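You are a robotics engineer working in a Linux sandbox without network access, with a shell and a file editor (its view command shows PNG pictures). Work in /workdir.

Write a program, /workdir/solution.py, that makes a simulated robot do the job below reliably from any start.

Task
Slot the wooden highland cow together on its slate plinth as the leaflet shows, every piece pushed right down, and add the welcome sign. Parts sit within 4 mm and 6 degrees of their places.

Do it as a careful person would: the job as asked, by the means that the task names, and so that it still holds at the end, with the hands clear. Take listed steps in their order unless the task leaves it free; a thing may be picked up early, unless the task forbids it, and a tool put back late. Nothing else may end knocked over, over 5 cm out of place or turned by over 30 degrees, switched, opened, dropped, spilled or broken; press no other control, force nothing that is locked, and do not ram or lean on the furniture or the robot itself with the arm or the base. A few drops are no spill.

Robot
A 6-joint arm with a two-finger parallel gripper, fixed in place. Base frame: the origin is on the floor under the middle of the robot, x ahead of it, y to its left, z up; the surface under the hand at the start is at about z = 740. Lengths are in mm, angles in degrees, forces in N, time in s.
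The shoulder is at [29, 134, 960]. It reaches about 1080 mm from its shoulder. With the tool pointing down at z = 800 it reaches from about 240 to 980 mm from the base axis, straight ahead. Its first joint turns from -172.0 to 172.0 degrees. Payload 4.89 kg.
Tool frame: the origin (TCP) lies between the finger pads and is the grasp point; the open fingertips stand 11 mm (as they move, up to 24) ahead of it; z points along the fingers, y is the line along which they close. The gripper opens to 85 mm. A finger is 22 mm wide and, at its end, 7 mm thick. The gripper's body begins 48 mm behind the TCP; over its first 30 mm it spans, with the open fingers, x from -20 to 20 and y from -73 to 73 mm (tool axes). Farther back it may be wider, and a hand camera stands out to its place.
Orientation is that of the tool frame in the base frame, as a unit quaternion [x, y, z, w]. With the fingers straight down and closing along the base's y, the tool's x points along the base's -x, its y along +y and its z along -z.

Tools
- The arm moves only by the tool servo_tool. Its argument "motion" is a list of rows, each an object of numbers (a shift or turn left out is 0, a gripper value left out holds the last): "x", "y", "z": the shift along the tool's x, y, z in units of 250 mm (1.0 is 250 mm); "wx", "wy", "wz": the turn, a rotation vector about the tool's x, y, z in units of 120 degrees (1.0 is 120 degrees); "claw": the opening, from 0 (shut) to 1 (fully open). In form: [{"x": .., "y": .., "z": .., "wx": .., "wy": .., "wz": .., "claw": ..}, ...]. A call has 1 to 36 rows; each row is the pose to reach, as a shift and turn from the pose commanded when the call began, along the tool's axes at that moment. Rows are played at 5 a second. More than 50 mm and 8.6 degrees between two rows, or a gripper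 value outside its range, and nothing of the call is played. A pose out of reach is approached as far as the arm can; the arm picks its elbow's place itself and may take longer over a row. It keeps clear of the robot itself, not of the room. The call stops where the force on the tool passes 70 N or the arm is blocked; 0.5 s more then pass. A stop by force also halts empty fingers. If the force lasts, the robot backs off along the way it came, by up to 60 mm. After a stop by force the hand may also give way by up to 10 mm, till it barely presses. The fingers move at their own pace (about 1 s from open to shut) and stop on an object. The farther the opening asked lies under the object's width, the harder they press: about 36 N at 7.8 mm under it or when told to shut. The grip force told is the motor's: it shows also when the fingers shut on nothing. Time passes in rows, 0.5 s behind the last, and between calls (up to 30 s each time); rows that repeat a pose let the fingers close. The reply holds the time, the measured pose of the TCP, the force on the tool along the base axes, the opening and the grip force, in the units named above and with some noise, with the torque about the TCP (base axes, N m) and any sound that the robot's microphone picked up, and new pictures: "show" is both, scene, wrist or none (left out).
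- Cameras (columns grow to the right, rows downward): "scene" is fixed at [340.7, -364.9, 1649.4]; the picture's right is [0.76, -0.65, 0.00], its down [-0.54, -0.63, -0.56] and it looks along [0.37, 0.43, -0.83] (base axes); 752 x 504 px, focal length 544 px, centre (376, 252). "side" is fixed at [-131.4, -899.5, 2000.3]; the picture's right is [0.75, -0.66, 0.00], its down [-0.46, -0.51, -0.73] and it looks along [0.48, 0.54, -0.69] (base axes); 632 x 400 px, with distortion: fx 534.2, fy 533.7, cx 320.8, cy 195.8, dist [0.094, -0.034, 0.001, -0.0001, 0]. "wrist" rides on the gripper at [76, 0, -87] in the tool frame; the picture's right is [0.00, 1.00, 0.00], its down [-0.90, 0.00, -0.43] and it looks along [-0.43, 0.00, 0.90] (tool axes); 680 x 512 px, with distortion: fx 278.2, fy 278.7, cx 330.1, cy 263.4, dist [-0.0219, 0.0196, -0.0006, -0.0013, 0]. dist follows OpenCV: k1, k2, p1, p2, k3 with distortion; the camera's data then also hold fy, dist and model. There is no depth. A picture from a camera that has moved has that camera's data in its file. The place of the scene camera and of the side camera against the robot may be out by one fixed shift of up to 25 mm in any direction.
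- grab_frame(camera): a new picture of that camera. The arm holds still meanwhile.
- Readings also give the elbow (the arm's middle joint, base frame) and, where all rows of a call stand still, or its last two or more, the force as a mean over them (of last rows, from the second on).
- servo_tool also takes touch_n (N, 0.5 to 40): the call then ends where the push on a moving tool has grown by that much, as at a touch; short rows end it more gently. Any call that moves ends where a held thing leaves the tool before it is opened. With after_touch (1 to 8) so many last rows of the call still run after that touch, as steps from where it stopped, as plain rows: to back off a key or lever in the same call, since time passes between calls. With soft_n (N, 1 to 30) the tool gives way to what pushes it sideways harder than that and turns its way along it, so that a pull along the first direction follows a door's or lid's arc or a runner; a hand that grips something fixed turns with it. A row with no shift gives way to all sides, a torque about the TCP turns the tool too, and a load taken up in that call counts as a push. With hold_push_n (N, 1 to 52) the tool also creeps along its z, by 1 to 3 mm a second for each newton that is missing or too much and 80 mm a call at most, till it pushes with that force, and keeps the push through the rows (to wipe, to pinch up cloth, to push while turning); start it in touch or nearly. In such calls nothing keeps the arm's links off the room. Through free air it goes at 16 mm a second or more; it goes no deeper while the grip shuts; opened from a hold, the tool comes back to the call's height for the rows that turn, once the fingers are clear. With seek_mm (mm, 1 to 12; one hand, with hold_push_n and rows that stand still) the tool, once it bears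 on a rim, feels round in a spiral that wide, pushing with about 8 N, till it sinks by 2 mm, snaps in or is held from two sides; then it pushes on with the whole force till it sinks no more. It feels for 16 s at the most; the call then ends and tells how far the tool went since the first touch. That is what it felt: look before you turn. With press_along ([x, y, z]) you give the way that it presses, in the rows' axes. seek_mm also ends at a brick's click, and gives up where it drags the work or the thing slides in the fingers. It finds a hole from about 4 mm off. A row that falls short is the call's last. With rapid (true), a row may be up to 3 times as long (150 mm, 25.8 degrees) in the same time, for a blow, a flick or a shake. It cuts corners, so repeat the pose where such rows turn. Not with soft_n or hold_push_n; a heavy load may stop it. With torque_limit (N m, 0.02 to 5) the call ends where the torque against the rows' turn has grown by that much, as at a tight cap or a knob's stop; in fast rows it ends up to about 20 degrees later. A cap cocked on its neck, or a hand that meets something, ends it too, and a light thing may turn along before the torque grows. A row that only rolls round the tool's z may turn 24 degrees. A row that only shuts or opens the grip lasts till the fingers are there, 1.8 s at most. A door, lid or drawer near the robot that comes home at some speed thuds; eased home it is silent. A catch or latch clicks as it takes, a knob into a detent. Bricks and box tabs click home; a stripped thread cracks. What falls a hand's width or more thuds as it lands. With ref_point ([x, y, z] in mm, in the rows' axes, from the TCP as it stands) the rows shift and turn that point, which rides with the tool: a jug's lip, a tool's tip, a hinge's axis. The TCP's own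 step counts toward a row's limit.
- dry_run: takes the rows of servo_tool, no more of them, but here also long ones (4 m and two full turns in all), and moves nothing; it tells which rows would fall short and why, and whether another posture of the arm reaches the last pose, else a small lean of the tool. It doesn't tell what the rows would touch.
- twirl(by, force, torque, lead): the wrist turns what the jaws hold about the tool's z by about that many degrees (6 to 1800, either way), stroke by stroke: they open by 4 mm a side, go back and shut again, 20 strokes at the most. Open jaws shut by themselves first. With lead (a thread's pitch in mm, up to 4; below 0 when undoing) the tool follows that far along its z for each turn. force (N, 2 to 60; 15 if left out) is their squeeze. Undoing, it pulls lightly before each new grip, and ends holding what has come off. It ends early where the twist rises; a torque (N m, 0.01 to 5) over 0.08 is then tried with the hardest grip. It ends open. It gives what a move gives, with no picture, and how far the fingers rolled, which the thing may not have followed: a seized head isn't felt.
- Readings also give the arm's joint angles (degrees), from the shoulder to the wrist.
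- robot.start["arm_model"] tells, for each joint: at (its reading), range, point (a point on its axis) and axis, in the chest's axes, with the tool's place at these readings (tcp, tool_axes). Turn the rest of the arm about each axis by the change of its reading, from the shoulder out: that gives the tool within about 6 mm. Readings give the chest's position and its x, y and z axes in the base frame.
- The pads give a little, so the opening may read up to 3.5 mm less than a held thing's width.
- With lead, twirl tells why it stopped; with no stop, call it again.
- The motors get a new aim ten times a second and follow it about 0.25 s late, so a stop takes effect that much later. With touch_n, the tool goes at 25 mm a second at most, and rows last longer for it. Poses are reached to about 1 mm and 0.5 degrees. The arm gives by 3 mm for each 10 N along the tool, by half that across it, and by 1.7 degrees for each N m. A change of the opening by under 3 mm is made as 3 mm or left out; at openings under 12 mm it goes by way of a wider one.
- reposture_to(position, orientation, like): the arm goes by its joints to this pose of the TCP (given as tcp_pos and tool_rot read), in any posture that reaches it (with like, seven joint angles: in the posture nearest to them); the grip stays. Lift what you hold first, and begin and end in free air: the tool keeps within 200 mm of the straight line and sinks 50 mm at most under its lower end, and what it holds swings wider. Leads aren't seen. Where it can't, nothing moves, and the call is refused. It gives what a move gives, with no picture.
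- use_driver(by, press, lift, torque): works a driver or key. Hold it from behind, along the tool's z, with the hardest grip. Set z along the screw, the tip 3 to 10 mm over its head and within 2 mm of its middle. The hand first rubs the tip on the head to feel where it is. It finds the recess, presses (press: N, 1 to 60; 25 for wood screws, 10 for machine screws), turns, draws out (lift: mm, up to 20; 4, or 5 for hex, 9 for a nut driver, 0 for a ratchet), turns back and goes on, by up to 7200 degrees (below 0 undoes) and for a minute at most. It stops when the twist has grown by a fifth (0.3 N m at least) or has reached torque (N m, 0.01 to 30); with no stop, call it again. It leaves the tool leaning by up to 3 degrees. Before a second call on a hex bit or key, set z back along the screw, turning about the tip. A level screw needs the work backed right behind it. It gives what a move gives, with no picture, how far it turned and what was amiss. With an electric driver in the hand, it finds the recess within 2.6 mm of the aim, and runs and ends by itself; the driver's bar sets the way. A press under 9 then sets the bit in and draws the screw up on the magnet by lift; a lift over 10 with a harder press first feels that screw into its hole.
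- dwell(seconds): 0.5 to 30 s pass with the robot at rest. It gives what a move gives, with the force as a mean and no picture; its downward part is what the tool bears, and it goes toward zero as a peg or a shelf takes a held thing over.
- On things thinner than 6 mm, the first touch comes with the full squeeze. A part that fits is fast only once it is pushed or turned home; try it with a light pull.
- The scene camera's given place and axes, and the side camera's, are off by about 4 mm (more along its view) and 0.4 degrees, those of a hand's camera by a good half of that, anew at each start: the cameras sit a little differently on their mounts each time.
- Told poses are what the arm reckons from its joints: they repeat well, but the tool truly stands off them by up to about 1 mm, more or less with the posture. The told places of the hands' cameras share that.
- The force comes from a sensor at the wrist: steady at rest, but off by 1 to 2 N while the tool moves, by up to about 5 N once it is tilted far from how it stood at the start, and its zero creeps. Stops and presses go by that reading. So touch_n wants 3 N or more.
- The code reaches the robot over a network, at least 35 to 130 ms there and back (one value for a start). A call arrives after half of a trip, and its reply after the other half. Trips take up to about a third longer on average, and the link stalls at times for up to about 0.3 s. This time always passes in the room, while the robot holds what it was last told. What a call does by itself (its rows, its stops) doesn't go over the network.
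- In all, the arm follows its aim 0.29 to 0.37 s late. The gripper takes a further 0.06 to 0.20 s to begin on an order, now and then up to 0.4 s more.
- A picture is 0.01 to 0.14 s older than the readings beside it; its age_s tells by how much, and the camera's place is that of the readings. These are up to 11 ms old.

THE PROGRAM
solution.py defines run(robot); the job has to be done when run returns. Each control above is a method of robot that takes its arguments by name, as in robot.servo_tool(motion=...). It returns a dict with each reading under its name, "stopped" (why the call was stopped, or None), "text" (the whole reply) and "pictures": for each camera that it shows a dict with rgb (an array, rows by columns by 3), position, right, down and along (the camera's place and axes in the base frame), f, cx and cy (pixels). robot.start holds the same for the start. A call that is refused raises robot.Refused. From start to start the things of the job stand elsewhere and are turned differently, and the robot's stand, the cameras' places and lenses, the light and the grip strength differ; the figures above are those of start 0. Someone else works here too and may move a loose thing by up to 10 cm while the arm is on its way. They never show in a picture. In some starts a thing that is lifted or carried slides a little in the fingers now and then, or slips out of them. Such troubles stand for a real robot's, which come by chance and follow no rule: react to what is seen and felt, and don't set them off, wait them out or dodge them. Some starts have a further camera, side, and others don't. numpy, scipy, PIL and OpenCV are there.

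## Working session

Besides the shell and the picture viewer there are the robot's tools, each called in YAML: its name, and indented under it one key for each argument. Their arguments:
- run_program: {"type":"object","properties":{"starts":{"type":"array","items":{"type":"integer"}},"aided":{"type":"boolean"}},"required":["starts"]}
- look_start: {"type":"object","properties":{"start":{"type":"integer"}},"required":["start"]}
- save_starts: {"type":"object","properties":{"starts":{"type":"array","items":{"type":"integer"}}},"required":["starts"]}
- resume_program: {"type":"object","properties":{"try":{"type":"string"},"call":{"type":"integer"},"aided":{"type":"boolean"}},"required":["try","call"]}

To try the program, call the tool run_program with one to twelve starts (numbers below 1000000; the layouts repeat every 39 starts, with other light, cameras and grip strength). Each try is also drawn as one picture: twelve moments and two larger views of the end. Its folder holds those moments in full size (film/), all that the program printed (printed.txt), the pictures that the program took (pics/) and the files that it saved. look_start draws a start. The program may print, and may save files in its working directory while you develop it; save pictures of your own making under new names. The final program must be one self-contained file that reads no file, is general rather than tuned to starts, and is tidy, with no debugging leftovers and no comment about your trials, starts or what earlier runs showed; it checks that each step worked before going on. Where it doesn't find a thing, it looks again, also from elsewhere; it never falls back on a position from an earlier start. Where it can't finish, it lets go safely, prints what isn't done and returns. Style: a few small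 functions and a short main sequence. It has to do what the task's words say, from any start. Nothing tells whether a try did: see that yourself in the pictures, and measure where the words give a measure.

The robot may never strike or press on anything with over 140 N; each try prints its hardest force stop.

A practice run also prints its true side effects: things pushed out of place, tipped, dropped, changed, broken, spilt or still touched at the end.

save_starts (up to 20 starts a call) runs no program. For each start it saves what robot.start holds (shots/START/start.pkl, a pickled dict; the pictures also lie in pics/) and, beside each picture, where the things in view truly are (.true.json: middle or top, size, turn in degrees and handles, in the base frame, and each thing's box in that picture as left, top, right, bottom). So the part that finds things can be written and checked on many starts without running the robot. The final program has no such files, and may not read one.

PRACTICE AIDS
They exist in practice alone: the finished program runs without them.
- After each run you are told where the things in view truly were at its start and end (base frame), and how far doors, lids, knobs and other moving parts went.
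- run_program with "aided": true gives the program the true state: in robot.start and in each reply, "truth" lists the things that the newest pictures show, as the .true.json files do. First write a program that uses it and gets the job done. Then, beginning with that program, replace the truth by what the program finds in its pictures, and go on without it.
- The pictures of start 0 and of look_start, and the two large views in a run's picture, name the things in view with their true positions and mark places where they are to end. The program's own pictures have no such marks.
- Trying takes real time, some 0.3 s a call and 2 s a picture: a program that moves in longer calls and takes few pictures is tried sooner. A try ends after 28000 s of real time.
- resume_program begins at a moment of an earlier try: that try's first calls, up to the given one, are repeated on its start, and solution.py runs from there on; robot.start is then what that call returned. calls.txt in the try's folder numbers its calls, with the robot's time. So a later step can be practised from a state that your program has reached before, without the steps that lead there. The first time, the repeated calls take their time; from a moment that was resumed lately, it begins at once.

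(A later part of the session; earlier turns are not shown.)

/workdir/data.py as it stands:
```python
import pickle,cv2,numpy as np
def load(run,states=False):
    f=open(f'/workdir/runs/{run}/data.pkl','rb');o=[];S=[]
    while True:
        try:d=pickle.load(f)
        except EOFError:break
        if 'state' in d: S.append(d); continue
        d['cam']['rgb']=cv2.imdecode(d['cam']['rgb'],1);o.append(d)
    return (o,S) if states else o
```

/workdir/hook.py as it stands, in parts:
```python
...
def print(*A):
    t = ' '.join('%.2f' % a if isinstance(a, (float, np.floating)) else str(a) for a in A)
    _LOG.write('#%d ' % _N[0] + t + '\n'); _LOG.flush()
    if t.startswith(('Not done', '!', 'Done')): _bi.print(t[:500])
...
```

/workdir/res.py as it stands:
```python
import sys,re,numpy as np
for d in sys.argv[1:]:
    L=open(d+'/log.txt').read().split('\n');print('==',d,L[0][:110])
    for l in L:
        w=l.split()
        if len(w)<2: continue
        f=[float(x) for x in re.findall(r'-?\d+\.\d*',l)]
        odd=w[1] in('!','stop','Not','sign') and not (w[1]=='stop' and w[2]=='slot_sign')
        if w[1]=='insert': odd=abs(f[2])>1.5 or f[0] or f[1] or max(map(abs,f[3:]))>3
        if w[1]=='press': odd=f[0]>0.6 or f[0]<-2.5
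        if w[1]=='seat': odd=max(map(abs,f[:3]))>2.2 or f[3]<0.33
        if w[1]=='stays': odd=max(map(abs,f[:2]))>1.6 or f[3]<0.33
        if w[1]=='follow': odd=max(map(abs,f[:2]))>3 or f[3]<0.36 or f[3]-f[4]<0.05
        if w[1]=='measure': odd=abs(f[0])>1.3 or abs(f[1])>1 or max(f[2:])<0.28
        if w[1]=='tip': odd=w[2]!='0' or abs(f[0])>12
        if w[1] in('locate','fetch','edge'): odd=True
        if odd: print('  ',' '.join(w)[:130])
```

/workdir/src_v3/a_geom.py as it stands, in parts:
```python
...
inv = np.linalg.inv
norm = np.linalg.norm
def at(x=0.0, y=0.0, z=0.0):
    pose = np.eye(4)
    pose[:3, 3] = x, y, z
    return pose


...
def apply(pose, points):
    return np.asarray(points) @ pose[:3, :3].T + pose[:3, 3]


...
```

```bash
cd /workdir && python res.py runs/037_start116 runs/037_start119 runs/037_start111 runs/037_start101; ls runs/037_start116 runs/037_start116/film; head -60 runs/037_start116/log.txt
```

```text
== runs/037_start116 #26 plinth [939.72 -49.33] -0.10 mount [-0.36  0.02 -1.61 -0.1   0.11 -0.03]
   #26 edge [-232.09 0. 0. 0. 0. 0.12] [0.29, 0.39, 0.52]
   #68 tip -19 tilt -0.00
   #74 stop lower [940.1, -59.6, 900.8] 5.90 [-0.2, 0.5, 0.8] stopped in row 9: the force on the tool changed by as much as was aske
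   #75 insert backbone [0. 0.] 36.50 [-1.4, 0.8, 6.3]
   #78 stop lower [938.9, -59.6, 900.8] 5.90 [0.0, 0.4, 0.3] stopped in row 9: the force on the tool changed by as much as was aske
   #79 insert backbone [0. 1.5] 36.50 [0.5, 0.6, 6.5]
   #82 stop lower [940.9, -59.1, 900.9] 5.90 [-0.2, 0.6, 0.5] stopped in row 9: the force on the tool changed by as much as was aske
   #83 insert backbone [ 0. -1.5] 36.70 [-0.6, 0.6, 7.3]
   #86 stop lower [940.1, -55.7, 883.9] 5.90 [0.5, -0.1, 0.9] stopped in row 15: the force on the tool changed by as much as was ask
   #87 insert backbone [3.5 0. ] 19.60 [1.3, 0.2, 6.7]
   #90 stop lower [939.9, -58.9, 900.5] 5.90 [0.2, 0.4, 0.3] stopped in row 9: the force on the tool changed by as much as was aske
   #91 insert backbone [0. 0.] 36.20 [-0.7, 1.0, 6.8]
   #94 stop lower [940.3, -57.1, 883.9] 5.90 [-0.1, 0.4, 0.8] stopped in row 15: the force on the tool changed by as much as was ask
   #95 insert backbone [ 2. -0.7] 19.60 [-0.6, 0.7, 7.2]
   #98 stop lower [939.5, -54.8, 898.5] 5.90 [-0.5, 0.7, -1.6] stopped in row 10: the force on the tool changed by as much as was ask
   #100 stop lower [939.3, -54.7, 883.9] 5.90 [0.5, -0.1, 1.1] stopped in row 7: the force on the tool changed by as much as was aske
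   #101 insert backbone [5. 0.7] 19.60 [0.6, -1.5, 7.2]
   #104 stop lower [940.1, -48.9, 900.7] 5.90 [0.2, 0.7, 0.3] stopped in row 9: the force on the tool changed by as much as was aske
   #105 insert backbone [10.5 0. ] 36.40 [-0.6, 0.3, 6.9]
   #108 stop lower [940.4, -62.3, 900.5] 5.90 [-0.5, 0.9, 0.8] stopped in row 9: the force on the tool changed by as much as was aske
   #109 insert backbone [-3.5 0. ] 36.00 [-0.7, 1.9, 7.5]
   #109 ! Trouble: the backbone does not go into the slot
   #109 Not done, as there is no place for the backbone: backbone, large rib, large rib, medium rib, medium rib, small rib, small rib
   #113 stop let_go [770.1, -49.7, 823.5] 5.90 [-0.5, 0.7, 0.2] stopped in row 28: the force on the tool changed by as much as was as
== runs/037_start119 #26 plinth [890.91 -98.58] -0.16 mount [-0.19 -0.74 -0.08 -0.11  0.15  0.09]
   #26 edge [-233.54 0. 0. 0. 0. 0.27] [0.14, 0.37, 0.57]
   #58 stop lower [890.8, -156.5, 853.4] 6.00 [0.4, -0.5, 0.6] stopped in row 8: the force on the tool changed by as much as was aske
   #59 insert legs [0. 0.] 18.90 [0.7, -0.2, 5.8]
   #62 stop lower [890.3, -154.4, 856.4] 6.00 [0.3, -0.4, 0.9] stopped in row 7: the force on the tool changed by as much as was aske
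   #63 insert legs [0. 1.5] 22.10 [-1.9, 0.1, 7.7]
   #66 stop lower [891.2, -156.8, 852.4] 6.00 [0.5, -0.5, 1.0] stopped in row 8: the force on the tool changed by as much as was aske
   #67 insert legs [ 0. -1.5] 18.00 [1.2, 0.8, 7.8]
   #70 stop lower [895.1, -156.8, 842.7] 6.00 [0.2, -0.6, 0.7] stopped in row 11: the force on the tool changed by as much as was ask
   #71 insert legs [3.5 0. ] 8.40 [-1.8, 0.3, 7.8]
   #74 stop lower [891.3, -156.2, 851.8] 6.00 [-0.1, -0.5, 0.5] stopped in row 8: the force on the tool changed by as much as was ask
   #75 insert legs [0. 0.] 17.40 [0.1, 0.0, 5.8]
   #78 stop lower [892.6, -156.8, 850.6] 6.00 [0.2, -0.3, 0.1] stopped in row 9: the force on the tool changed by as much as was aske
   #79 insert legs [ 2. -0.7] 16.30 [0.5, -0.4, 5.6]
   #82 stop lower [895.8, -156.0, 849.2] 6.00 [0.4, -0.8, 0.3] stopped in row 9: the force on the tool changed by as much as was aske
   #83 insert legs [5. 0.7] 14.90 [1.8, -1.2, 5.4]
   #86 stop lower [901.1, -156.4, 846.0] 6.00 [0.2, -1.1, 1.7] stopped in row 11: the force on the tool changed by as much as was ask
   #87 insert legs [10.5 0. ] 11.70 [-0.4, 0.4, 8.2]
   #90 stop lower [887.7, -156.2, 849.6] 6.00 [0.1, -0.5, 0.2] stopped in row 9: the force on the tool changed by as much as was aske
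   #91 insert legs [-3.5 0. ] 15.20 [0.5, -0.4, 6.9]
   #91 ! Trouble: the legs does not go into the slot
   #98 stop lower [856.9, 263.4, 856.7] 6.00 [0.6, -0.1, 1.3] stopped in row 8: the force on the tool changed by as much as was aske
   #102 stop lower [856.0, 253.5, 843.7] 6.00 [0.5, 0.4, 1.1] stopped in row 10: the force on the tool changed by as much as was ask
   #103 insert legs [0. 0.] 9.40 [-1.6, 0.1, 8.1]
   #109 measure legs [-13.04 0.3 ] 0.49
   #122 seat legs [0.19 2.93 1.21] 0.49
   #128 tip -10 tilt -0.00
   #134 stop lower [891.2, -108.7, 880.9] 6.00 [-0.3, -0.1, 0.9] stopped in row 16: the force on the tool changed by as much as was a
   #135 insert backbone [0. 0.] 16.20 [-1.5, 0.0, 6.5]
   #138 insert backbone [0. 1.5] 0.80 [-0.4, -0.6, 2.8]
   #243 stop lower [874.3, -49.1, 934.4] 6.00 [-0.3, -0.5, 1.6] stopped in row 12: the force on the tool changed by as much as was as
   #244 insert small rib [0. 0.] 55.90 [-0.7, 0.1, 8.2]
   #247 stop lower [874.7, -47.5, 934.6] 6.00 [-0.2, -0.1, 2.5] stopped in row 12: the force on the tool changed by as much as was as
   #248 insert small rib [0. 1.5] 55.90 [-0.9, 0.5, 7.8]
   #251 stop lower [874.7, -49.8, 934.7] 6.00 [0.2, -0.4, 2.3] stopped in row 11: the force on the tool changed by as much as was ask
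   #252 insert small rib [ 0. -1.5] 56.20 [-0.1, 0.4, 7.4]
   #255 stop lower [877.7, -48.4, 934.3] 6.00 [-0.2, -0.6, 1.6] stopped in row 12: the force on the tool changed by as much as was as
   #256 insert small rib [3.5 0. ] 55.80 [-0.7, -0.3, 7.6]
   #259 stop lower [870.7, -48.8, 934.6] 6.00 [-0.2, 0.0, 1.9] stopped in row 12: the force on the tool changed by as much as was ask
   #260 insert small rib [-3.5 0. ] 56.20 [-0.1, 0.1, 8.0]
   #263 stop lower [873.2, -49.1, 934.7] 6.00 [-0.2, -0.4, 1.9] stopped in row 12: the force on the tool changed by as much as was as
   #264 insert small rib [-1.5 -0.7] 56.10 [-1.1, 0.0, 7.3]
   #267 stop lower [875.7, -47.2, 934.5] 6.00 [0.2, -0.6, 2.4] stopped in row 11: the force on the tool changed by as much as was ask
   #268 insert small rib [1.5 0.7] 55.80 [-0.3, -0.3, 7.8]
   #271 stop lower [881.5, -49.6, 890.5] 6.00 [-0.3, 0.2, 1.6] stopped in row 26: the force on the tool changed by as much as was ask
   #272 insert small rib [7. 0.] 11.80 [0.1, -0.3, 8.2]
   #324 seat horns [-0.18 -0.76 2.44] 0.63
   #393 tip 22 tilt -0.00
   #400 sign slid 2.84
   #404 sign wedge [-57.91 -0.15 15.49] [-58.21 -0.06 15.52] [2.9, -1.0, -0.2]
   #412 stop press_sign [819.4, -136.8, 801.5] 0.00 [-0.3, -1.2, -0.1] stopped in row 8: the force on the tool changed by as much as 
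   #412 sign press -0.08 [-0.3, -1.2, -0.1]
== runs/037_start111 #26 plinth [838.72  49.4 ] 0.18 mount [-1.52 -1.7  -0.45 -0.11  0.12  0.06]
   #26 edge [-233.86 0. 0. 0. 0. -0.23] [0.08, 0.39, 0.6]
   #68 tip -3 tilt -0.00
   #74 insert backbone [0. 0.] 1.00 [0.8, 0.4, 3.1]
   #135 stop settle [838.0, 78.5, 989.2] 0.00 [-0.1, 0.0, 1.0] stopped in row 7: the held thing left the tool; the commanded pose is
   #135 ! Trouble: the medium rib is not in the hand
   #157 locate medium rib [745 137 756] 0.49 None | [763 314 787] 0.09 rack | [763 314 787] 0.09 rack | up 0.96
   #157 fetch 0
   #157 fetch drag (array([745.02, 137.22, 783.74]), array([ 0., 0., -1.]), array([-50., 0., 0.]))
   #162 stop drag [745.0, 137.3, 785.9] 0.00 [-0.5, 0.2, 1.0] stopped in row 19: the force on the tool changed by as much as was ask
   #163 fetch dragged [695.1 137.2 774. ] [0.5, 0.0, 0.8] None
   #186 locate medium rib [736 136 754] 0.51 None | [760 315 787] 0.10 rack | [760 315 787] 0.10 rack | up -0.97
   #186 fetch 0
   #186 fetch drag (array([736.04, 136.89, 782.07]), array([ 0., 0., -1.]), array([-50., 0., 0.]))
   #191 stop drag [736.3, 136.2, 783.9] 0.00 [0.0, 0.3, 1.8] stopped in row 19: the force on the tool changed by as much as was ask
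   #192 fetch dragged [685.9 136.4 773.2] [0.5, 0.3, 0.7] None
   #215 locate medium rib [715 136 744] 0.53 None | [759 315 787] 0.09 rack | [759 315 787] 0.09 rack | up -1.00
   #215 fetch 1 axis [ 0.62 -0.4 -0.68] at [-7.78 -8.78 67.5 ] 48.00 to None [587.94 135.74 766.49] [-0. -0.71 -0.71]
   #221 stop grip [695.0, 119.3, 770.2] 0.00 [-0.3, 0.8, 0.4] stopped in row 3: the held thing left the tool; the commanded pose is
   #221 ! Trouble: the medium rib is not in the hand
   #243 locate medium rib [708 123 744] 0.54 None | [758 311 786] 0.10 rack | [758 311 786] 0.10 rack | [838 78 834] 0.07 plinth | up
   #243 fetch 1 axis [ 0.6 -0.4 -0.7] at [-7.78 -8.78 67.5 ] 48.00 to None [587.94 135.74 766.49] [-0. -0.71 -0.71]
   #249 stop grip [688.3, 106.1, 770.4] 0.00 [0.3, 0.2, 0.8] stopped in row 3: the held thing left the tool; the commanded pose is
   #249 ! Trouble: the medium rib is not in the hand
   #271 locate medium rib [702 109 744] 0.53 None | [760 315 787] 0.11 rack | [760 315 787] 0.11 rack | up -1.00
   #271 fetch 1 axis [ 0.6 -0.4 -0.69] at [-7.78 -8.78 67.5 ] 48.00 to None [587.94 135.74 766.49] [-0. -0.71 -0.71]
   #282 stop swing [588.3, 135.5, 1035.3] 0.00 [0.5, 1.4, -0.9] stopped in row 12: the held thing left the tool; the commanded pose i
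   #282 ! Trouble: the medium rib is not in the hand
   #303 locate medium rib [842 13 826] 0.17 None | [953 314 778] 0.16 None | [757 311 786] 0.11 rack | up -0.05
   #328 locate medium rib [837 30 840] 0.29 None | [954 316 776] 0.16 None | [765 314 787] 0.11 rack | up -0.02
   #328 fetch 0
   #328 fetch drag None
   #328 Not done, as there is no way to take the medium rib: medium rib, medium rib, small rib, small rib, horns, face, muzzle, fring
== runs/037_start101 #26 plinth [840.84   1.33] 0.03 mount [-0.49 -2.49  1.08  0.28  0.33  0.15]
   #26 edge [-233.44 0. 0. 0. 0. -0.26] [0.08, 0.32, 0.48]
   #56 ! Trouble: the legs is not in the hand
   #57 stop rise [841.5, -56.4, 965.5] 0.00 [-0.4, -0.1, -0.2] stopped in row 1: the held thing left the tool; the commanded pose is
   #78 locate legs [840 -56 793] 0.55 plinth | [830 -50 803] 0.27 None | [740 316 793] 0.08 rack | up -0.00
   #323 sign slid -0.26
   #327 sign wedge [-57. -0.4 19.16] [-58.38 -0.19 16.54] [2.1, -0.1, 3.6]
   #335 stop press_sign [769.2, -36.7, 801.7] 0.00 [0.2, 0.8, 1.5] stopped in row 8: the force on the tool changed by as much as was 
   #335 sign press 0.12 [0.2, 0.8, 1.5]
   #340 seat sign [-0.18 -0.88 2.43] 0.52
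runs/037_start116:
calls.txt
data.pkl
film
film.png
log.txt
pics
printed.txt
solution.py

runs/037_start116/film:
00_0s.png
01_20s.png
02_37s.png
03_51s.png
04_77s.png
05_104s.png
06_125s.png
07_149s.png
08_177s.png
09_198s.png
10_233s.png
11_259s.png
#26 plinth [939.72 -49.33] -0.10 mount [-0.36  0.02 -1.61 -0.1   0.11 -0.03]
#26  edge [-232.09    0.      0.      0.      0.      0.12] [0.29, 0.39, 0.52]
#29  follow rack [-0.38  0.15 -0.05] 0.48 0.41
#32  follow rack [-0.16 -0.06 -0.04] 0.44 0.38
#34  follow rack [ 0.12 -0.15 -0.12] 0.59 0.30
#34  measure legs [ 0.09 -0.02] 0.45
#36  stays rack [ 0.04 -0.3   0.13] 0.54
#37  tip 0 tilt 0.00
#38  grip legs 5.90
#41  stays plinth [-0.3  -0.06 -0.03] 0.72
#43  insert legs [0. 0.] 0.10 [-0.4, 0.2, 0.9]
#47  seat legs [-0.55  0.42  0.7 ] 0.48
#49  follow rack [-0.06 -0.09 -0.16] 0.57 0.27
#49  measure legs [0.06 0.06] 0.46
#51  stays rack [-0.08 -0.27  0.01] 0.51
#52  tip 0 tilt 0.00
#53  grip legs 5.90
#56  stays plinth [-0.12  0.19 -0.01] 0.67
#58  insert legs [0. 0.] -0.10 [-0.4, 0.7, 0.2]
#62  seat legs [ 0.26  0.65 -0.44] 0.51
#64  follow backbone's holder [ 0.46  0.13 -0.12] 0.54 0.31
#64  measure backbone [0.02 0.16] 0.50
#66  stays backbone's holder [-0.19  0.15 -0.09] 0.57
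#68  tip -19 tilt -0.00
#69  grip backbone 5.90
#72  stays plinth [ 0.02  0.2  -0.01] 0.65
#74   stop lower [940.1, -59.6, 900.8] 5.90 [-0.2, 0.5, 0.8] stopped in row 9: the force on the tool changed by as much as was aske
#75  insert backbone [0. 0.] 36.50 [-1.4, 0.8, 6.3]
#78   stop lower [938.9, -59.6, 900.8] 5.90 [0.0, 0.4, 0.3] stopped in row 9: the force on the tool changed by as much as was aske
#79  insert backbone [0.  1.5] 36.50 [0.5, 0.6, 6.5]
#82   stop lower [940.9, -59.1, 900.9] 5.90 [-0.2, 0.6, 0.5] stopped in row 9: the force on the tool changed by as much as was aske
#83  insert backbone [ 0.  -1.5] 36.70 [-0.6, 0.6, 7.3]
#86   stop lower [940.1, -55.7, 883.9] 5.90 [0.5, -0.1, 0.9] stopped in row 15: the force on the tool changed by as much as was ask
#87  insert backbone [3.5 0. ] 19.60 [1.3, 0.2, 6.7]
#90   stop lower [939.9, -58.9, 900.5] 5.90 [0.2, 0.4, 0.3] stopped in row 9: the force on the tool changed by as much as was aske
#91  insert backbone [0. 0.] 36.20 [-0.7, 1.0, 6.8]
#94   stop lower [940.3, -57.1, 883.9] 5.90 [-0.1, 0.4, 0.8] stopped in row 15: the force on the tool changed by as much as was ask
#95  insert backbone [ 2.  -0.7] 19.60 [-0.6, 0.7, 7.2]
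#98   stop lower [939.5, -54.8, 898.5] 5.90 [-0.5, 0.7, -1.6] stopped in row 10: the force on the tool changed by as much as was ask
#100   stop lower [939.3, -54.7, 883.9] 5.90 [0.5, -0.1, 1.1] stopped in row 7: the force on the tool changed by as much as was aske
#101  insert backbone [5.  0.7] 19.60 [0.6, -1.5, 7.2]
#104   stop lower [940.1, -48.9, 900.7] 5.90 [0.2, 0.7, 0.3] stopped in row 9: the force on the tool changed by as much as was aske
#105  insert backbone [10.5  0. ] 36.40 [-0.6, 0.3, 6.9]
#108   stop lower [940.4, -62.3, 900.5] 5.90 [-0.5, 0.9, 0.8] stopped in row 9: the force on the tool changed by as much as was aske
#109  insert backbone [-3.5  0. ] 36.00 [-0.7, 1.9, 7.5]
#109 ! Trouble: the backbone does not go into the slot
#109 Not done, as there is no place for the backbone: backbone, large rib, large rib, medium rib, medium rib, small rib, small rib, horns, face, muzzle, fringe, sign, tail
#113   stop let_go [770.1, -49.7, 823.5] 5.90 [-0.5, 0.7, 0.2] stopped in row 28: the force on the tool changed by as much as was ask
```

```bash
cd /workdir && cat runs/037_start116/calls.txt | sed -n 66,115p | cut -c1-150; ls runs/037_start116/pics | tail -12; cat dev.py | head -50; cat src/c_vision.py
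```

```text
66 161.4 s servo_tool
67 164.3 s servo_tool
68 166.7 s servo_tool
69 168.9 s servo_tool
70 170.6 s servo_tool
71 171.7 s servo_tool
72 173.8 s servo_tool
73 175.0 s servo_tool
74 177.4 s servo_tool
75 179.1 s servo_tool
76 180.5 s servo_tool
77 181.6 s servo_tool
78 184.0 s servo_tool
79 185.5 s servo_tool
80 186.8 s servo_tool
81 187.9 s servo_tool
82 190.3 s servo_tool
83 191.8 s servo_tool
84 193.1 s servo_tool
85 194.2 s servo_tool
86 197.7 s servo_tool
87 199.4 s servo_tool
88 200.8 s servo_tool
89 201.9 s servo_tool
90 204.4 s servo_tool
91 205.9 s servo_tool
92 207.2 s servo_tool
93 208.3 s servo_tool
94 211.8 s servo_tool
95 213.5 s servo_tool
96 215.0 s servo_tool
97 216.1 s servo_tool
98 218.5 s servo_tool
99 220.2 s servo_tool
100 222.3 s servo_tool
101 223.8 s servo_tool
102 225.3 s servo_tool
103 226.4 s servo_tool
104 228.8 s servo_tool
105 230.3 s servo_tool
106 231.6 s servo_tool
107 232.7 s servo_tool
108 235.1 s servo_tool
109 236.8 s servo_tool
110 240.8 s servo_tool
111 243.5 s servo_tool
112 245.2 s servo_tool
113 254.7 s servo_tool
114 256.6 s servo_tool
115 258.6 s servo_tool
081_wrist.json
081_wrist.png
082_wrist.json
082_wrist.png
083_wrist.json
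083_wrist.png
084_wrist.json
084_wrist.png
087_wrist.json
087_wrist.png
094_wrist.json
094_wrist.png
import glob,pickle,time,sys
exec(''.join(open(f).read() for f in sorted(glob.glob('/workdir/src/*.py'))))
import data
NAMES={'pair of legs':'legs','cow backbone':'backbone','pair of horns':'horns','cow face':'face','cow muzzle':'muzzle','cow fringe':'fringe','welcome sign':'sign','cow tail':'tail'}
def mkview(d):
    T=at(*d['tcp']);T[:3,:3]=Rotation.from_quat(d['rot']).as_matrix()
    return View(d["cam"],T,d["opening"],d.get("mount",np.eye(4)))
def tpose(t):
    n=NAMES.get(t['name'],t['name']);x,y,z=t['centre']
    if 'plinth' in n: return at(x,y,TABLE)@rz(t['yaw']+90)
    if 'slotted' in n: return at(x,y,TABLE)@rz(t['yaw']+90)
    if 'grooved' in n: return at(x,y,TABLE)@rz(t['yaw']+180)
    if n=='backbone': return at(x,y,t['foot_top_z'][0])@rz(t['yaw']+180)@at(-30.5)
    return at(x,y,t['foot_top_z'][0])@rz(t['yaw'])
def draw(view,things,others=(),s=2,col=(0,255,0),im=None):
    if im is None: im=cv2.resize(np.uint8(view.image[...,::-1]),None,fx=s,fy=s,interpolation=cv2.INTER_CUBIC)
    e=Edges(view,things,others,3);w=e.nearest(np.zeros(len(e.points)),.9)[1]/e.weight
    for p,k in zip(e.pixels,w): cv2.circle(im,tuple(np.int32((p+.5)*s-.5+.5)),1 if s>2 else 0,col if k>.3 else (0,0,255),-1)
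    return im
def diff(A,B): return np.round(untwist(inv(B)@A),2)
np.set_printoptions(suppress=True,linewidth=200)


# ---------------------------------------------------------------- vision

FINE = 100        # a picture's slopes are kept as whole numbers, this much magnified
TIP = 24.2        # how far the nearly shut fingertips stand ahead of the TCP


def gripper_shape(opening):
    w = opening / 2
    side = [(w + 10, TIP + 3), (w + 17, TIP - 5), (w + 19, TIP - 38), (w + 37, TIP - 46), (76, TIP - 95), (76, -110)]
    return Shape(mirrored(side), 34, rz(90))


class View:
    """A picture of the wrist camera; `mount` corrects the camera's told place."""

    def __init__(self, picture, tool, opening, mount):
        axes = np.array([picture[k] for k in ('right', 'down', 'along')]).T
        self.told = pose_of(picture['position'], Rotation.from_matrix(axes).as_matrix())
        self.mount, self.tool, self.gripper = mount, tool, gripper_shape(opening)
        self.focal = np.array([picture['f'], picture.get('fy', picture['f'])])
        self.centre = np.array([picture['cx'], picture['cy']])
        self.dist = picture.get('dist', np.zeros(5))
        image = cv2.GaussianBlur(np.float32(picture['rgb']), (0, 0), 0.8)
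        scale = 8 * np.sqrt(cv2.blur(image, (7, 7)).mean(2, keepdims=True) / 100 + 0.2)
        self.slopes = [np.int16(FINE * cv2.Sobel(image, -1, *way) / scale) for way in ((1, 0), (0, 1))]
        self.image, self.changed = np.uint8(image + 0.5), np.ones(image.shape[:2], np.uint8)

    @property
    def camera(self):
        return self.told @ self.mount

    def project(self, points):
        local = apply(inv(self.camera), points)
        x, y = np.moveaxis(local[..., :2] / local[..., 2:].clip(1), -1, 0).clip(-3, 3)
        k1, k2, p1, p2, k3 = self.dist
        r = x * x + y * y
        radial = 1 + r * (k1 + r * (k2 + r * k3))
        return np.stack([x * radial + 2 * p1 * x * y + p2 * (r + 2 * x * x),
                         y * radial + 2 * p2 * x * y + p1 * (r + 2 * y * y)], -1) * self.focal + self.centre

    def sees(self, points, things):
        """Which points are in the picture and not behind the gripper or one of the things."""
        pixels = self.project(points)
        seen = ((pixels > 4) & (pixels < np.array(self.image.shape[1::-1]) - 5)).all(-1)
        for shape, pose in [(self.gripper, self.tool), *things]:
            seen[seen] = ~shape.hides(pose, self.camera[:3, 3], points[seen])
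        return seen

    def edge_field(self):
        """The picture's edges, as complex numbers with twice the angle of their normals."""
        square = (((self.slopes[0] + np.complex64(1j) * self.slopes[1]) / FINE) ** 2).sum(2)
        return square / (np.abs(square) + 60)

    def compare(self, before):
        """Marks what has changed since an earlier view from the same place, and wipes out all other edges."""
        points = apply(self.camera, 370 * np.array([(x, y, 1) for x in (-0.7, 0.7) for y in (-0.6, 0.4)]))
        warp = cv2.findHomography(before.project(points), self.project(points))[0]
        new, old = np.float32(self.image), np.float32(before.image)
        warped = cv2.warpPerspective(old, warp, new.shape[1::-1], borderMode=cv2.BORDER_REPLICATE)
        gain = np.median((new + 1) / (warped + 1), axis=(0, 1))
        change = np.minimum(*(np.abs(np.sqrt(new + 10) - np.sqrt(gain * image + 10)).max(2) for image in (old, warped)))
        self.changed = cv2.dilate(cv2.erode(np.uint8(change > 0.5), np.ones((3, 3))), np.ones((7, 7)))
        for slope in self.slopes:
            slope *= self.changed[..., None]

    def ignore(self, things):
        """Wipes out the edges that belong to these things."""
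        edges = Edges(self, things, [], 1)
        known = np.zeros(self.image.shape[:2], complex)
        known[tuple(np.rint(edges.pixels[:, ::-1]).astype(int).T)] = (edges.normal @ (1, 1j)) ** 2
        known = gaussian_filter(known, 1.5, radius=2)
        product = self.edge_field() * known.conj()
        for slope in self.slopes:
            slope[product.real > 0.6 * np.abs(product)] = 0


def sample(image, pixels):
    return np.float32(cv2.remap(image, np.float32(pixels), None, cv2.INTER_LINEAR, borderMode=cv2.BORDER_REPLICATE))


class Edges:
    """The visible edge points of some things in a view, and the picture's edges that lie near each."""

    def __init__(self, view, things, others, reach):
        points = np.vstack([apply(pose, shape.points) for shape, pose in things])
        steps = np.vstack([shape.steps @ pose[:3, :3].T for shape, pose in things])
        seen = view.sees(points, [*things, *others])
        self.view, self.points = view, points[seen]
        self.pixels = view.project(self.points)
        along = view.project(self.points + steps[seen]) - self.pixels
        length = norm(along, axis=1) + 1e-6
        self.weight = length.clip(max=4) / 4
        self.normal = along[:, ::-1] * (1, -1) / length[:, None]
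        self.found, self.strength = np.zeros((2, len(length), 6))
        if len(length):
            self.search(np.arange(-reach - 1, reach + 1.1, 0.5))

    def search(self, offsets):
        nx, ny = self.normal.T[..., None, None]
        line = self.pixels[:, None] + offsets[:, None] * self.normal[:, None]
        gx, gy = (sample(slope, line) / FINE for slope in self.view.slopes)
        across, along = norm(gx * nx + gy * ny, axis=2), norm(gy * nx - gx * ny, axis=2)
        a, b, c = across[:, :-4], across[:, 2:-2], across[:, 4:]
        peak = (b > across[:, 1:-3]) & (b >= across[:, 3:-1])
        place = offsets[2:-2] + ((c - a) / (2 * (2 * b - a - c).clip(1e-3))).clip(-0.5, 0.5)
        clear = (b - 1.5 * along[:, 2:-2] - 1).clip(0) * peak
        strength = clear / (clear + 4)
        best = np.argsort(-strength, axis=1)[:, :6]
        self.found, self.strength = (np.take_along_axis(v, best, 1) for v in (place, strength))

    def shift(self, motion):
        """How far, in pixels across the edges, a motion takes the points."""
        return ((self.view.project(apply(motion, self.points)) - self.pixels) * self.normal).sum(1)

    def nearest(self, shift, spread):
        """For edges shifted so far: the best picture edge of each, and how well it fits."""
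        fit = self.strength * np.exp(-0.5 * ((self.found - shift[:, None]) / spread) ** 2)
        rows, best = np.arange(len(fit)), fit.argmax(1)
        return self.found[rows, best], fit[rows, best] * self.weight


def best_on_grid(edges, slopes, spans, reach):
    """Tries all combinations of the free motions within their spans, a pixel or so apart."""
    offsets = np.arange(-reach, reach + 0.1, 0.5)
    table = np.vstack([np.stack([e.nearest(np.full(len(e.points), t), 1.2)[1] for t in offsets], 1) for e in edges])
    keep = np.linspace(0, len(table) - 1, min(len(table), 700)).astype(int)
    table, slopes = np.pad(table[keep], ((0, 0), (1, 1))), np.vstack(slopes)[keep]
    counts = np.ceil(spans * np.sqrt((slopes ** 2).mean(0)) / 1.2).astype(int).clip(1, 12)
    grid = np.array(list(itertools.product(*(np.linspace(-s, s, 2 * n + 1) for s, n in zip(spans, counts)))))
    score = sum(row[np.rint(2 * (grid @ slope + reach) + 1).astype(int).clip(0, len(row) - 1)]
                for row, slope in zip(table, slopes))
    return grid[(score * (1 - 0.03 * ((grid / spans) ** 2).sum(1))).argmax()]


def fit(views, pose, parts, motions, others=()):
    """Moves a body of parts (shape, pose in the body) by the motions (twists, each as long as the
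    search is to go) till its edges lie on those of the views. Gives the pose and a score from 0 to 1."""
    motions = np.array(motions, float)
    spans = norm(motions, axis=1)
    units = motions / spans[:, None]
    moved = np.zeros(len(spans))
    for coarse in True, False:
        placed = pose @ twist(moved @ units)
        things = [(shape, placed @ local) for shape, local in parts]
        edges = [Edges(view, things, others, 3) for view in views]
        if sum(e.weight.sum() for e in edges) < 5:
            return pose, 0.0
        nudges = [pose @ twist(moved @ units + 0.1 * unit) @ inv(placed) for unit in units]
        slopes = [np.stack([10 * e.shift(nudge) for nudge in nudges], 1) for e in edges]
        step = np.zeros(len(spans))
        if coarse:
            reach = int(min(30, np.percentile(np.abs(np.vstack(slopes)) @ spans, 90) + 2))
            for e in edges:
                if len(e.points):
                    e.search(np.arange(-reach - 1, reach + 1.1, 0.5))
            step = best_on_grid(edges, slopes, spans, reach)
        for spread in (1.2, 1.0) if coarse else (1.0, 0.8, 0.7, 0.7, 0.7):
            matrix = np.diag(2 / spans ** 2)
            pull = -matrix @ (moved + step)
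            for e, slope in zip(edges, slopes):
                found, weight = e.nearest(slope @ step, spread)
                matrix = matrix + slope.T * weight @ slope
                pull = pull + slope.T * weight @ (found - slope @ step)
            step = step + np.linalg.solve(matrix, pull)
        moved = moved + step
    support = sum(e.nearest(slope @ step, 0.9)[1].sum() for e, slope in zip(edges, slopes))
    return pose @ twist(moved @ units), support / (5 + sum(e.weight.sum() for e in edges))
```

View /workdir/runs/037_start116/film/09_198s.png

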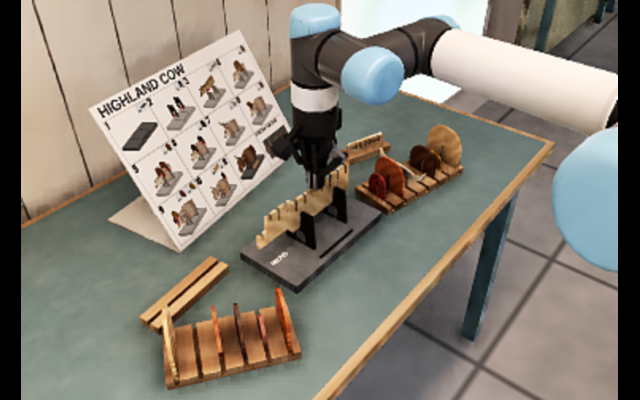

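```bash
cd /workdir && cat > inh.py <<'E'
from dev import *
def load(run):
    f=open(run+'/data.pkl','rb');out=[]
    while True:
        try: out.append(pickle.load(f))
        except EOFError: return out
if __name__=='__main__':
  for run in sys.argv[1:]:
    print(run)
    for d in load(run):
        if 'state' in d or not d['truth'] or 'carry' not in d['tag']: continue
        T=at(*d['tcp']);T[:3,:3]=Rotation.from_quat(d['rot']).as_matrix()
        for t in d['truth']:
            if 'centre' in t and norm(np.array(t['centre'])-T[:3,3])<90 and t['centre'][2]>870:
                print(d['call'],t['name'],np.round(apply(inv(T),t['centre']),1),{k:v for k,v in t.items() if k not in('name','centre','box')}, np.round(T[:3,2],2))
E
python inh.py runs/037_start116 runs/037_start119 runs/037_start112 | cut -c1-260
```

```text
runs/037_start116
41 pair of legs [-0.4  0.3 43.3] {'size': [70.0, 6.0, 89.0], 'yaw': 0.0, 'tilt': 0, 'foot_top_z': [858.0, 947.0]} [-0.  0. -1.]
56 pair of legs [-0.7 -0.8 44.2] {'size': [70.0, 6.0, 89.0], 'yaw': 0.0, 'tilt': 1, 'foot_top_z': [857.0, 948.0]} [ 0.02 -0.   -1.  ]
72 cow backbone [27.1 -1.5 47.6] {'size': [251.0, 6.0, 75.0], 'yaw': -90.0, 'tilt': 2, 'foot_top_z': [832.0, 916.0]} [-0.  0. -1.]
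runs/037_start119
41 pair of legs [ 1.1 -1.1 43.5] {'size': [70.0, 6.0, 89.0], 'yaw': 0.0, 'tilt': 0, 'foot_top_z': [857.0, 946.0]} [-0.  0. -1.]
56 pair of legs [ 2.2 -1.7 50.3] {'size': [70.0, 6.0, 89.0], 'yaw': 0.0, 'tilt': 2, 'foot_top_z': [850.0, 941.0]} [ 0. -0. -1.]
96 pair of legs [ 4.3 -1.  49.3] {'size': [70.0, 6.0, 89.0], 'yaw': -6.0, 'tilt': 10, 'foot_top_z': [847.0, 947.0]} [-0.  0. -1.]
116 pair of legs [ 0.2 -0.9 43.7] {'size': [70.0, 6.0, 89.0], 'yaw': 0.0, 'tilt': 0, 'foot_top_z': [857.0, 946.0]} [-0. -0. -1.]
132 cow backbone [29.   0.4 27.3] {'size': [251.0, 6.0, 75.0], 'yaw': -90.0, 'tilt': 0, 'foot_top_z': [858.0, 933.0]} [ 0.  0. -1.]
157 large rib [ 0.2 -1.6 49.8] {'size': [94.0, 6.0, 97.0], 'yaw': 0.0, 'tilt': 0, 'foot_top_z': [887.0, 984.0]} [-0.01 -0.   -1.  ]
178 large rib [ 2.4 -2.  46.7] {'size': [94.0, 6.0, 97.0], 'yaw': 0.0, 'tilt': 0, 'foot_top_z': [901.0, 998.0]} [ 0.12  0.   -0.99]
199 medium rib [ 0.8 -0.7 45.5] {'size': [84.0, 6.0, 86.0], 'yaw': 0.0, 'tilt': 0, 'foot_top_z': [901.0, 987.0]} [ 0. -0. -1.]
220 medium rib [ 0.4 -1.7 45.4] {'size': [84.0, 6.0, 86.0], 'yaw': 0.0, 'tilt': 0, 'foot_top_z': [900.0, 986.0]} [-0. -0. -1.]
241 small rib [-10.1  -1.2  55.4] {'size': [72.0, 6.0, 74.0], 'yaw': 0.0, 'tilt': 2, 'foot_top_z': [883.0, 959.0]} [-0. -0. -1.]
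291 small rib [-16.8  -1.3  39. ] {'size': [72.0, 6.0, 74.0], 'yaw': 0.0, 'tilt': 0, 'foot_top_z': [901.0, 975.0]} [-0.  0. -1.]
312 pair of horns [ 2.  -1.5 23.1] {'size': [134.0, 6.0, 74.0], 'yaw': 0.0, 'tilt': 0, 'foot_top_z': [901.0, 975.0]} [ 0.01 -0.   -1.  ]
333 cow face [ 0.8 -0.8 44.2] {'size': [94.0, 6.0, 68.0], 'yaw': 0.0, 'tilt': 0, 'foot_top_z': [914.0, 983.0]} [-0. -0. -1.]
354 cow muzzle [-16.6  -1.2  28.1] {'size': [42.0, 6.0, 43.0], 'yaw': 0.0, 'tilt': 0, 'foot_top_z': [918.0, 961.0]} [-0.  0. -1.]
375 cow fringe [-0.3 -1.9 30.1] {'size': [54.0, 6.0, 47.0], 'yaw': 0.0, 'tilt': 0, 'foot_top_z': [918.0, 965.0]} [-0.    0.01 -1.  ]
397 welcome sign [-35.8   1.1  33.5] {'size': [100.0, 6.0, 38.0], 'yaw': -90.0, 'tilt': 19, 'foot_top_z': [913.0, 952.0]} [ 0.34 -0.   -0.94]
426 cow tail [ 1.2 -1.4 36.5] {'size': [48.0, 6.0, 64.0], 'yaw': 0.0, 'tilt': 0, 'foot_top_z': [918.0, 982.0]} [ 0. -0. -1.]
runs/037_start112
42 pair of legs [ 1.4  0.3 44.5] {'size': [70.0, 6.0, 89.0], 'yaw': 0.0, 'tilt': 0, 'foot_top_z': [858.0, 947.0]} [-0.  0. -1.]
57 pair of legs [ 1.3  0.3 43.6] {'size': [70.0, 6.0, 89.0], 'yaw': 0.0, 'tilt': 0, 'foot_top_z': [857.0, 946.0]} [ 0.  0. -1.]
73 cow backbone [31.2 -0.1 27.8] {'size': [251.0, 6.0, 75.0], 'yaw': -90.0, 'tilt': 0, 'foot_top_z': [858.0, 933.0]} [ 0. -0. -1.]
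94 large rib [ 0.6  0.6 48.6] {'size': [94.0, 6.0, 97.0], 'yaw': 0.0, 'tilt': 0, 'foot_top_z': [890.0, 987.0]} [ 0.  0. -1.]
115 large rib [ 5.2  0.5 46.9] {'size': [94.0, 6.0, 97.0], 'yaw': 0.0, 'tilt': 0, 'foot_top_z': [901.0, 998.0]} [ 0.2  -0.   -0.98]
136 medium rib [ 1.3  0.1 45.6] {'size': [84.0, 6.0, 86.0], 'yaw': 0.0, 'tilt': 0, 'foot_top_z': [900.0, 986.0]} [ 0.  0. -1.]
157 medium rib [ 1.2  0.4 44.8] {'size': [84.0, 6.0, 86.0], 'yaw': 0.0, 'tilt': 0, 'foot_top_z': [901.0, 987.0]} [ 0. -0. -1.]
178 small rib [-16.3   0.9  39.1] {'size': [72.0, 6.0, 74.0], 'yaw': 0.0, 'tilt': 1, 'foot_top_z': [901.0, 976.0]} [-0. -0. -1.]
199 small rib [-16.    0.1  40.1] {'size': [72.0, 6.0, 74.0], 'yaw': 0.0, 'tilt': 0, 'foot_top_z': [900.0, 975.0]} [-0.  0. -1.]
220 pair of horns [ 1.1  0.3 22.7] {'size': [134.0, 6.0, 74.0], 'yaw': 0.0, 'tilt': 0, 'foot_top_z': [901.0, 975.0]} [ 0.  0. -1.]
241 cow face [ 1.1  0.3 40.5] {'size': [94.0, 6.0, 68.0], 'yaw': 0.0, 'tilt': 0, 'foot_top_z': [917.0, 985.0]} [ 0.  0. -1.]
262 cow muzzle [-17.1   0.7  28.1] {'size': [42.0, 6.0, 43.0], 'yaw': 0.0, 'tilt': 0, 'foot_top_z': [918.0, 961.0]} [-0.01  0.   -1.  ]
283 cow fringe [-0.1  0.1 31.2] {'size': [54.0, 6.0, 47.0], 'yaw': 0.0, 'tilt': 0, 'foot_top_z': [917.0, 965.0]} [-0.  0. -1.]
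305 welcome sign [-36.9  -0.1  33.8] {'size': [100.0, 6.0, 38.0], 'yaw': -90.0, 'tilt': 19, 'foot_top_z': [914.0, 952.0]} [ 0.35  0.   -0.94]
342 cow tail [ 0.5  0.3 37.6] {'size': [48.0, 6.0, 64.0], 'yaw': 0.0, 'tilt': 0, 'foot_top_z': [918.0, 982.0]} [-0. -0. -1.]
```

```bash
cd /workdir && cat data.py | head -20; cat > t20.py <<'E'
from inh import *
ims=[]
for run,calls in (('037_start116',(72,)),('037_start112',(73,178)),('037_start119',(241,56,426))):
    for d in load('runs/'+run):
        if 'state' in d or d['call'] not in calls: continue
        im=cv2.imdecode(d['cam']['rgb'],1)[...,::-1]
        ims.append(cv2.resize(im[:,250:410],None,fx=1.5,fy=1.5))
cv2.imwrite('v/a.png',np.hstack(ims))
E
python t20.py
```

```text
import pickle,cv2,numpy as np
def load(run,states=False):
    f=open(f'/workdir/runs/{run}/data.pkl','rb');o=[];S=[]
    while True:
        try:d=pickle.load(f)
        except EOFError:break
        if 'state' in d: S.append(d); continue
        d['cam']['rgb']=cv2.imdecode(d['cam']['rgb'],1);o.append(d)
    return (o,S) if states else o
```

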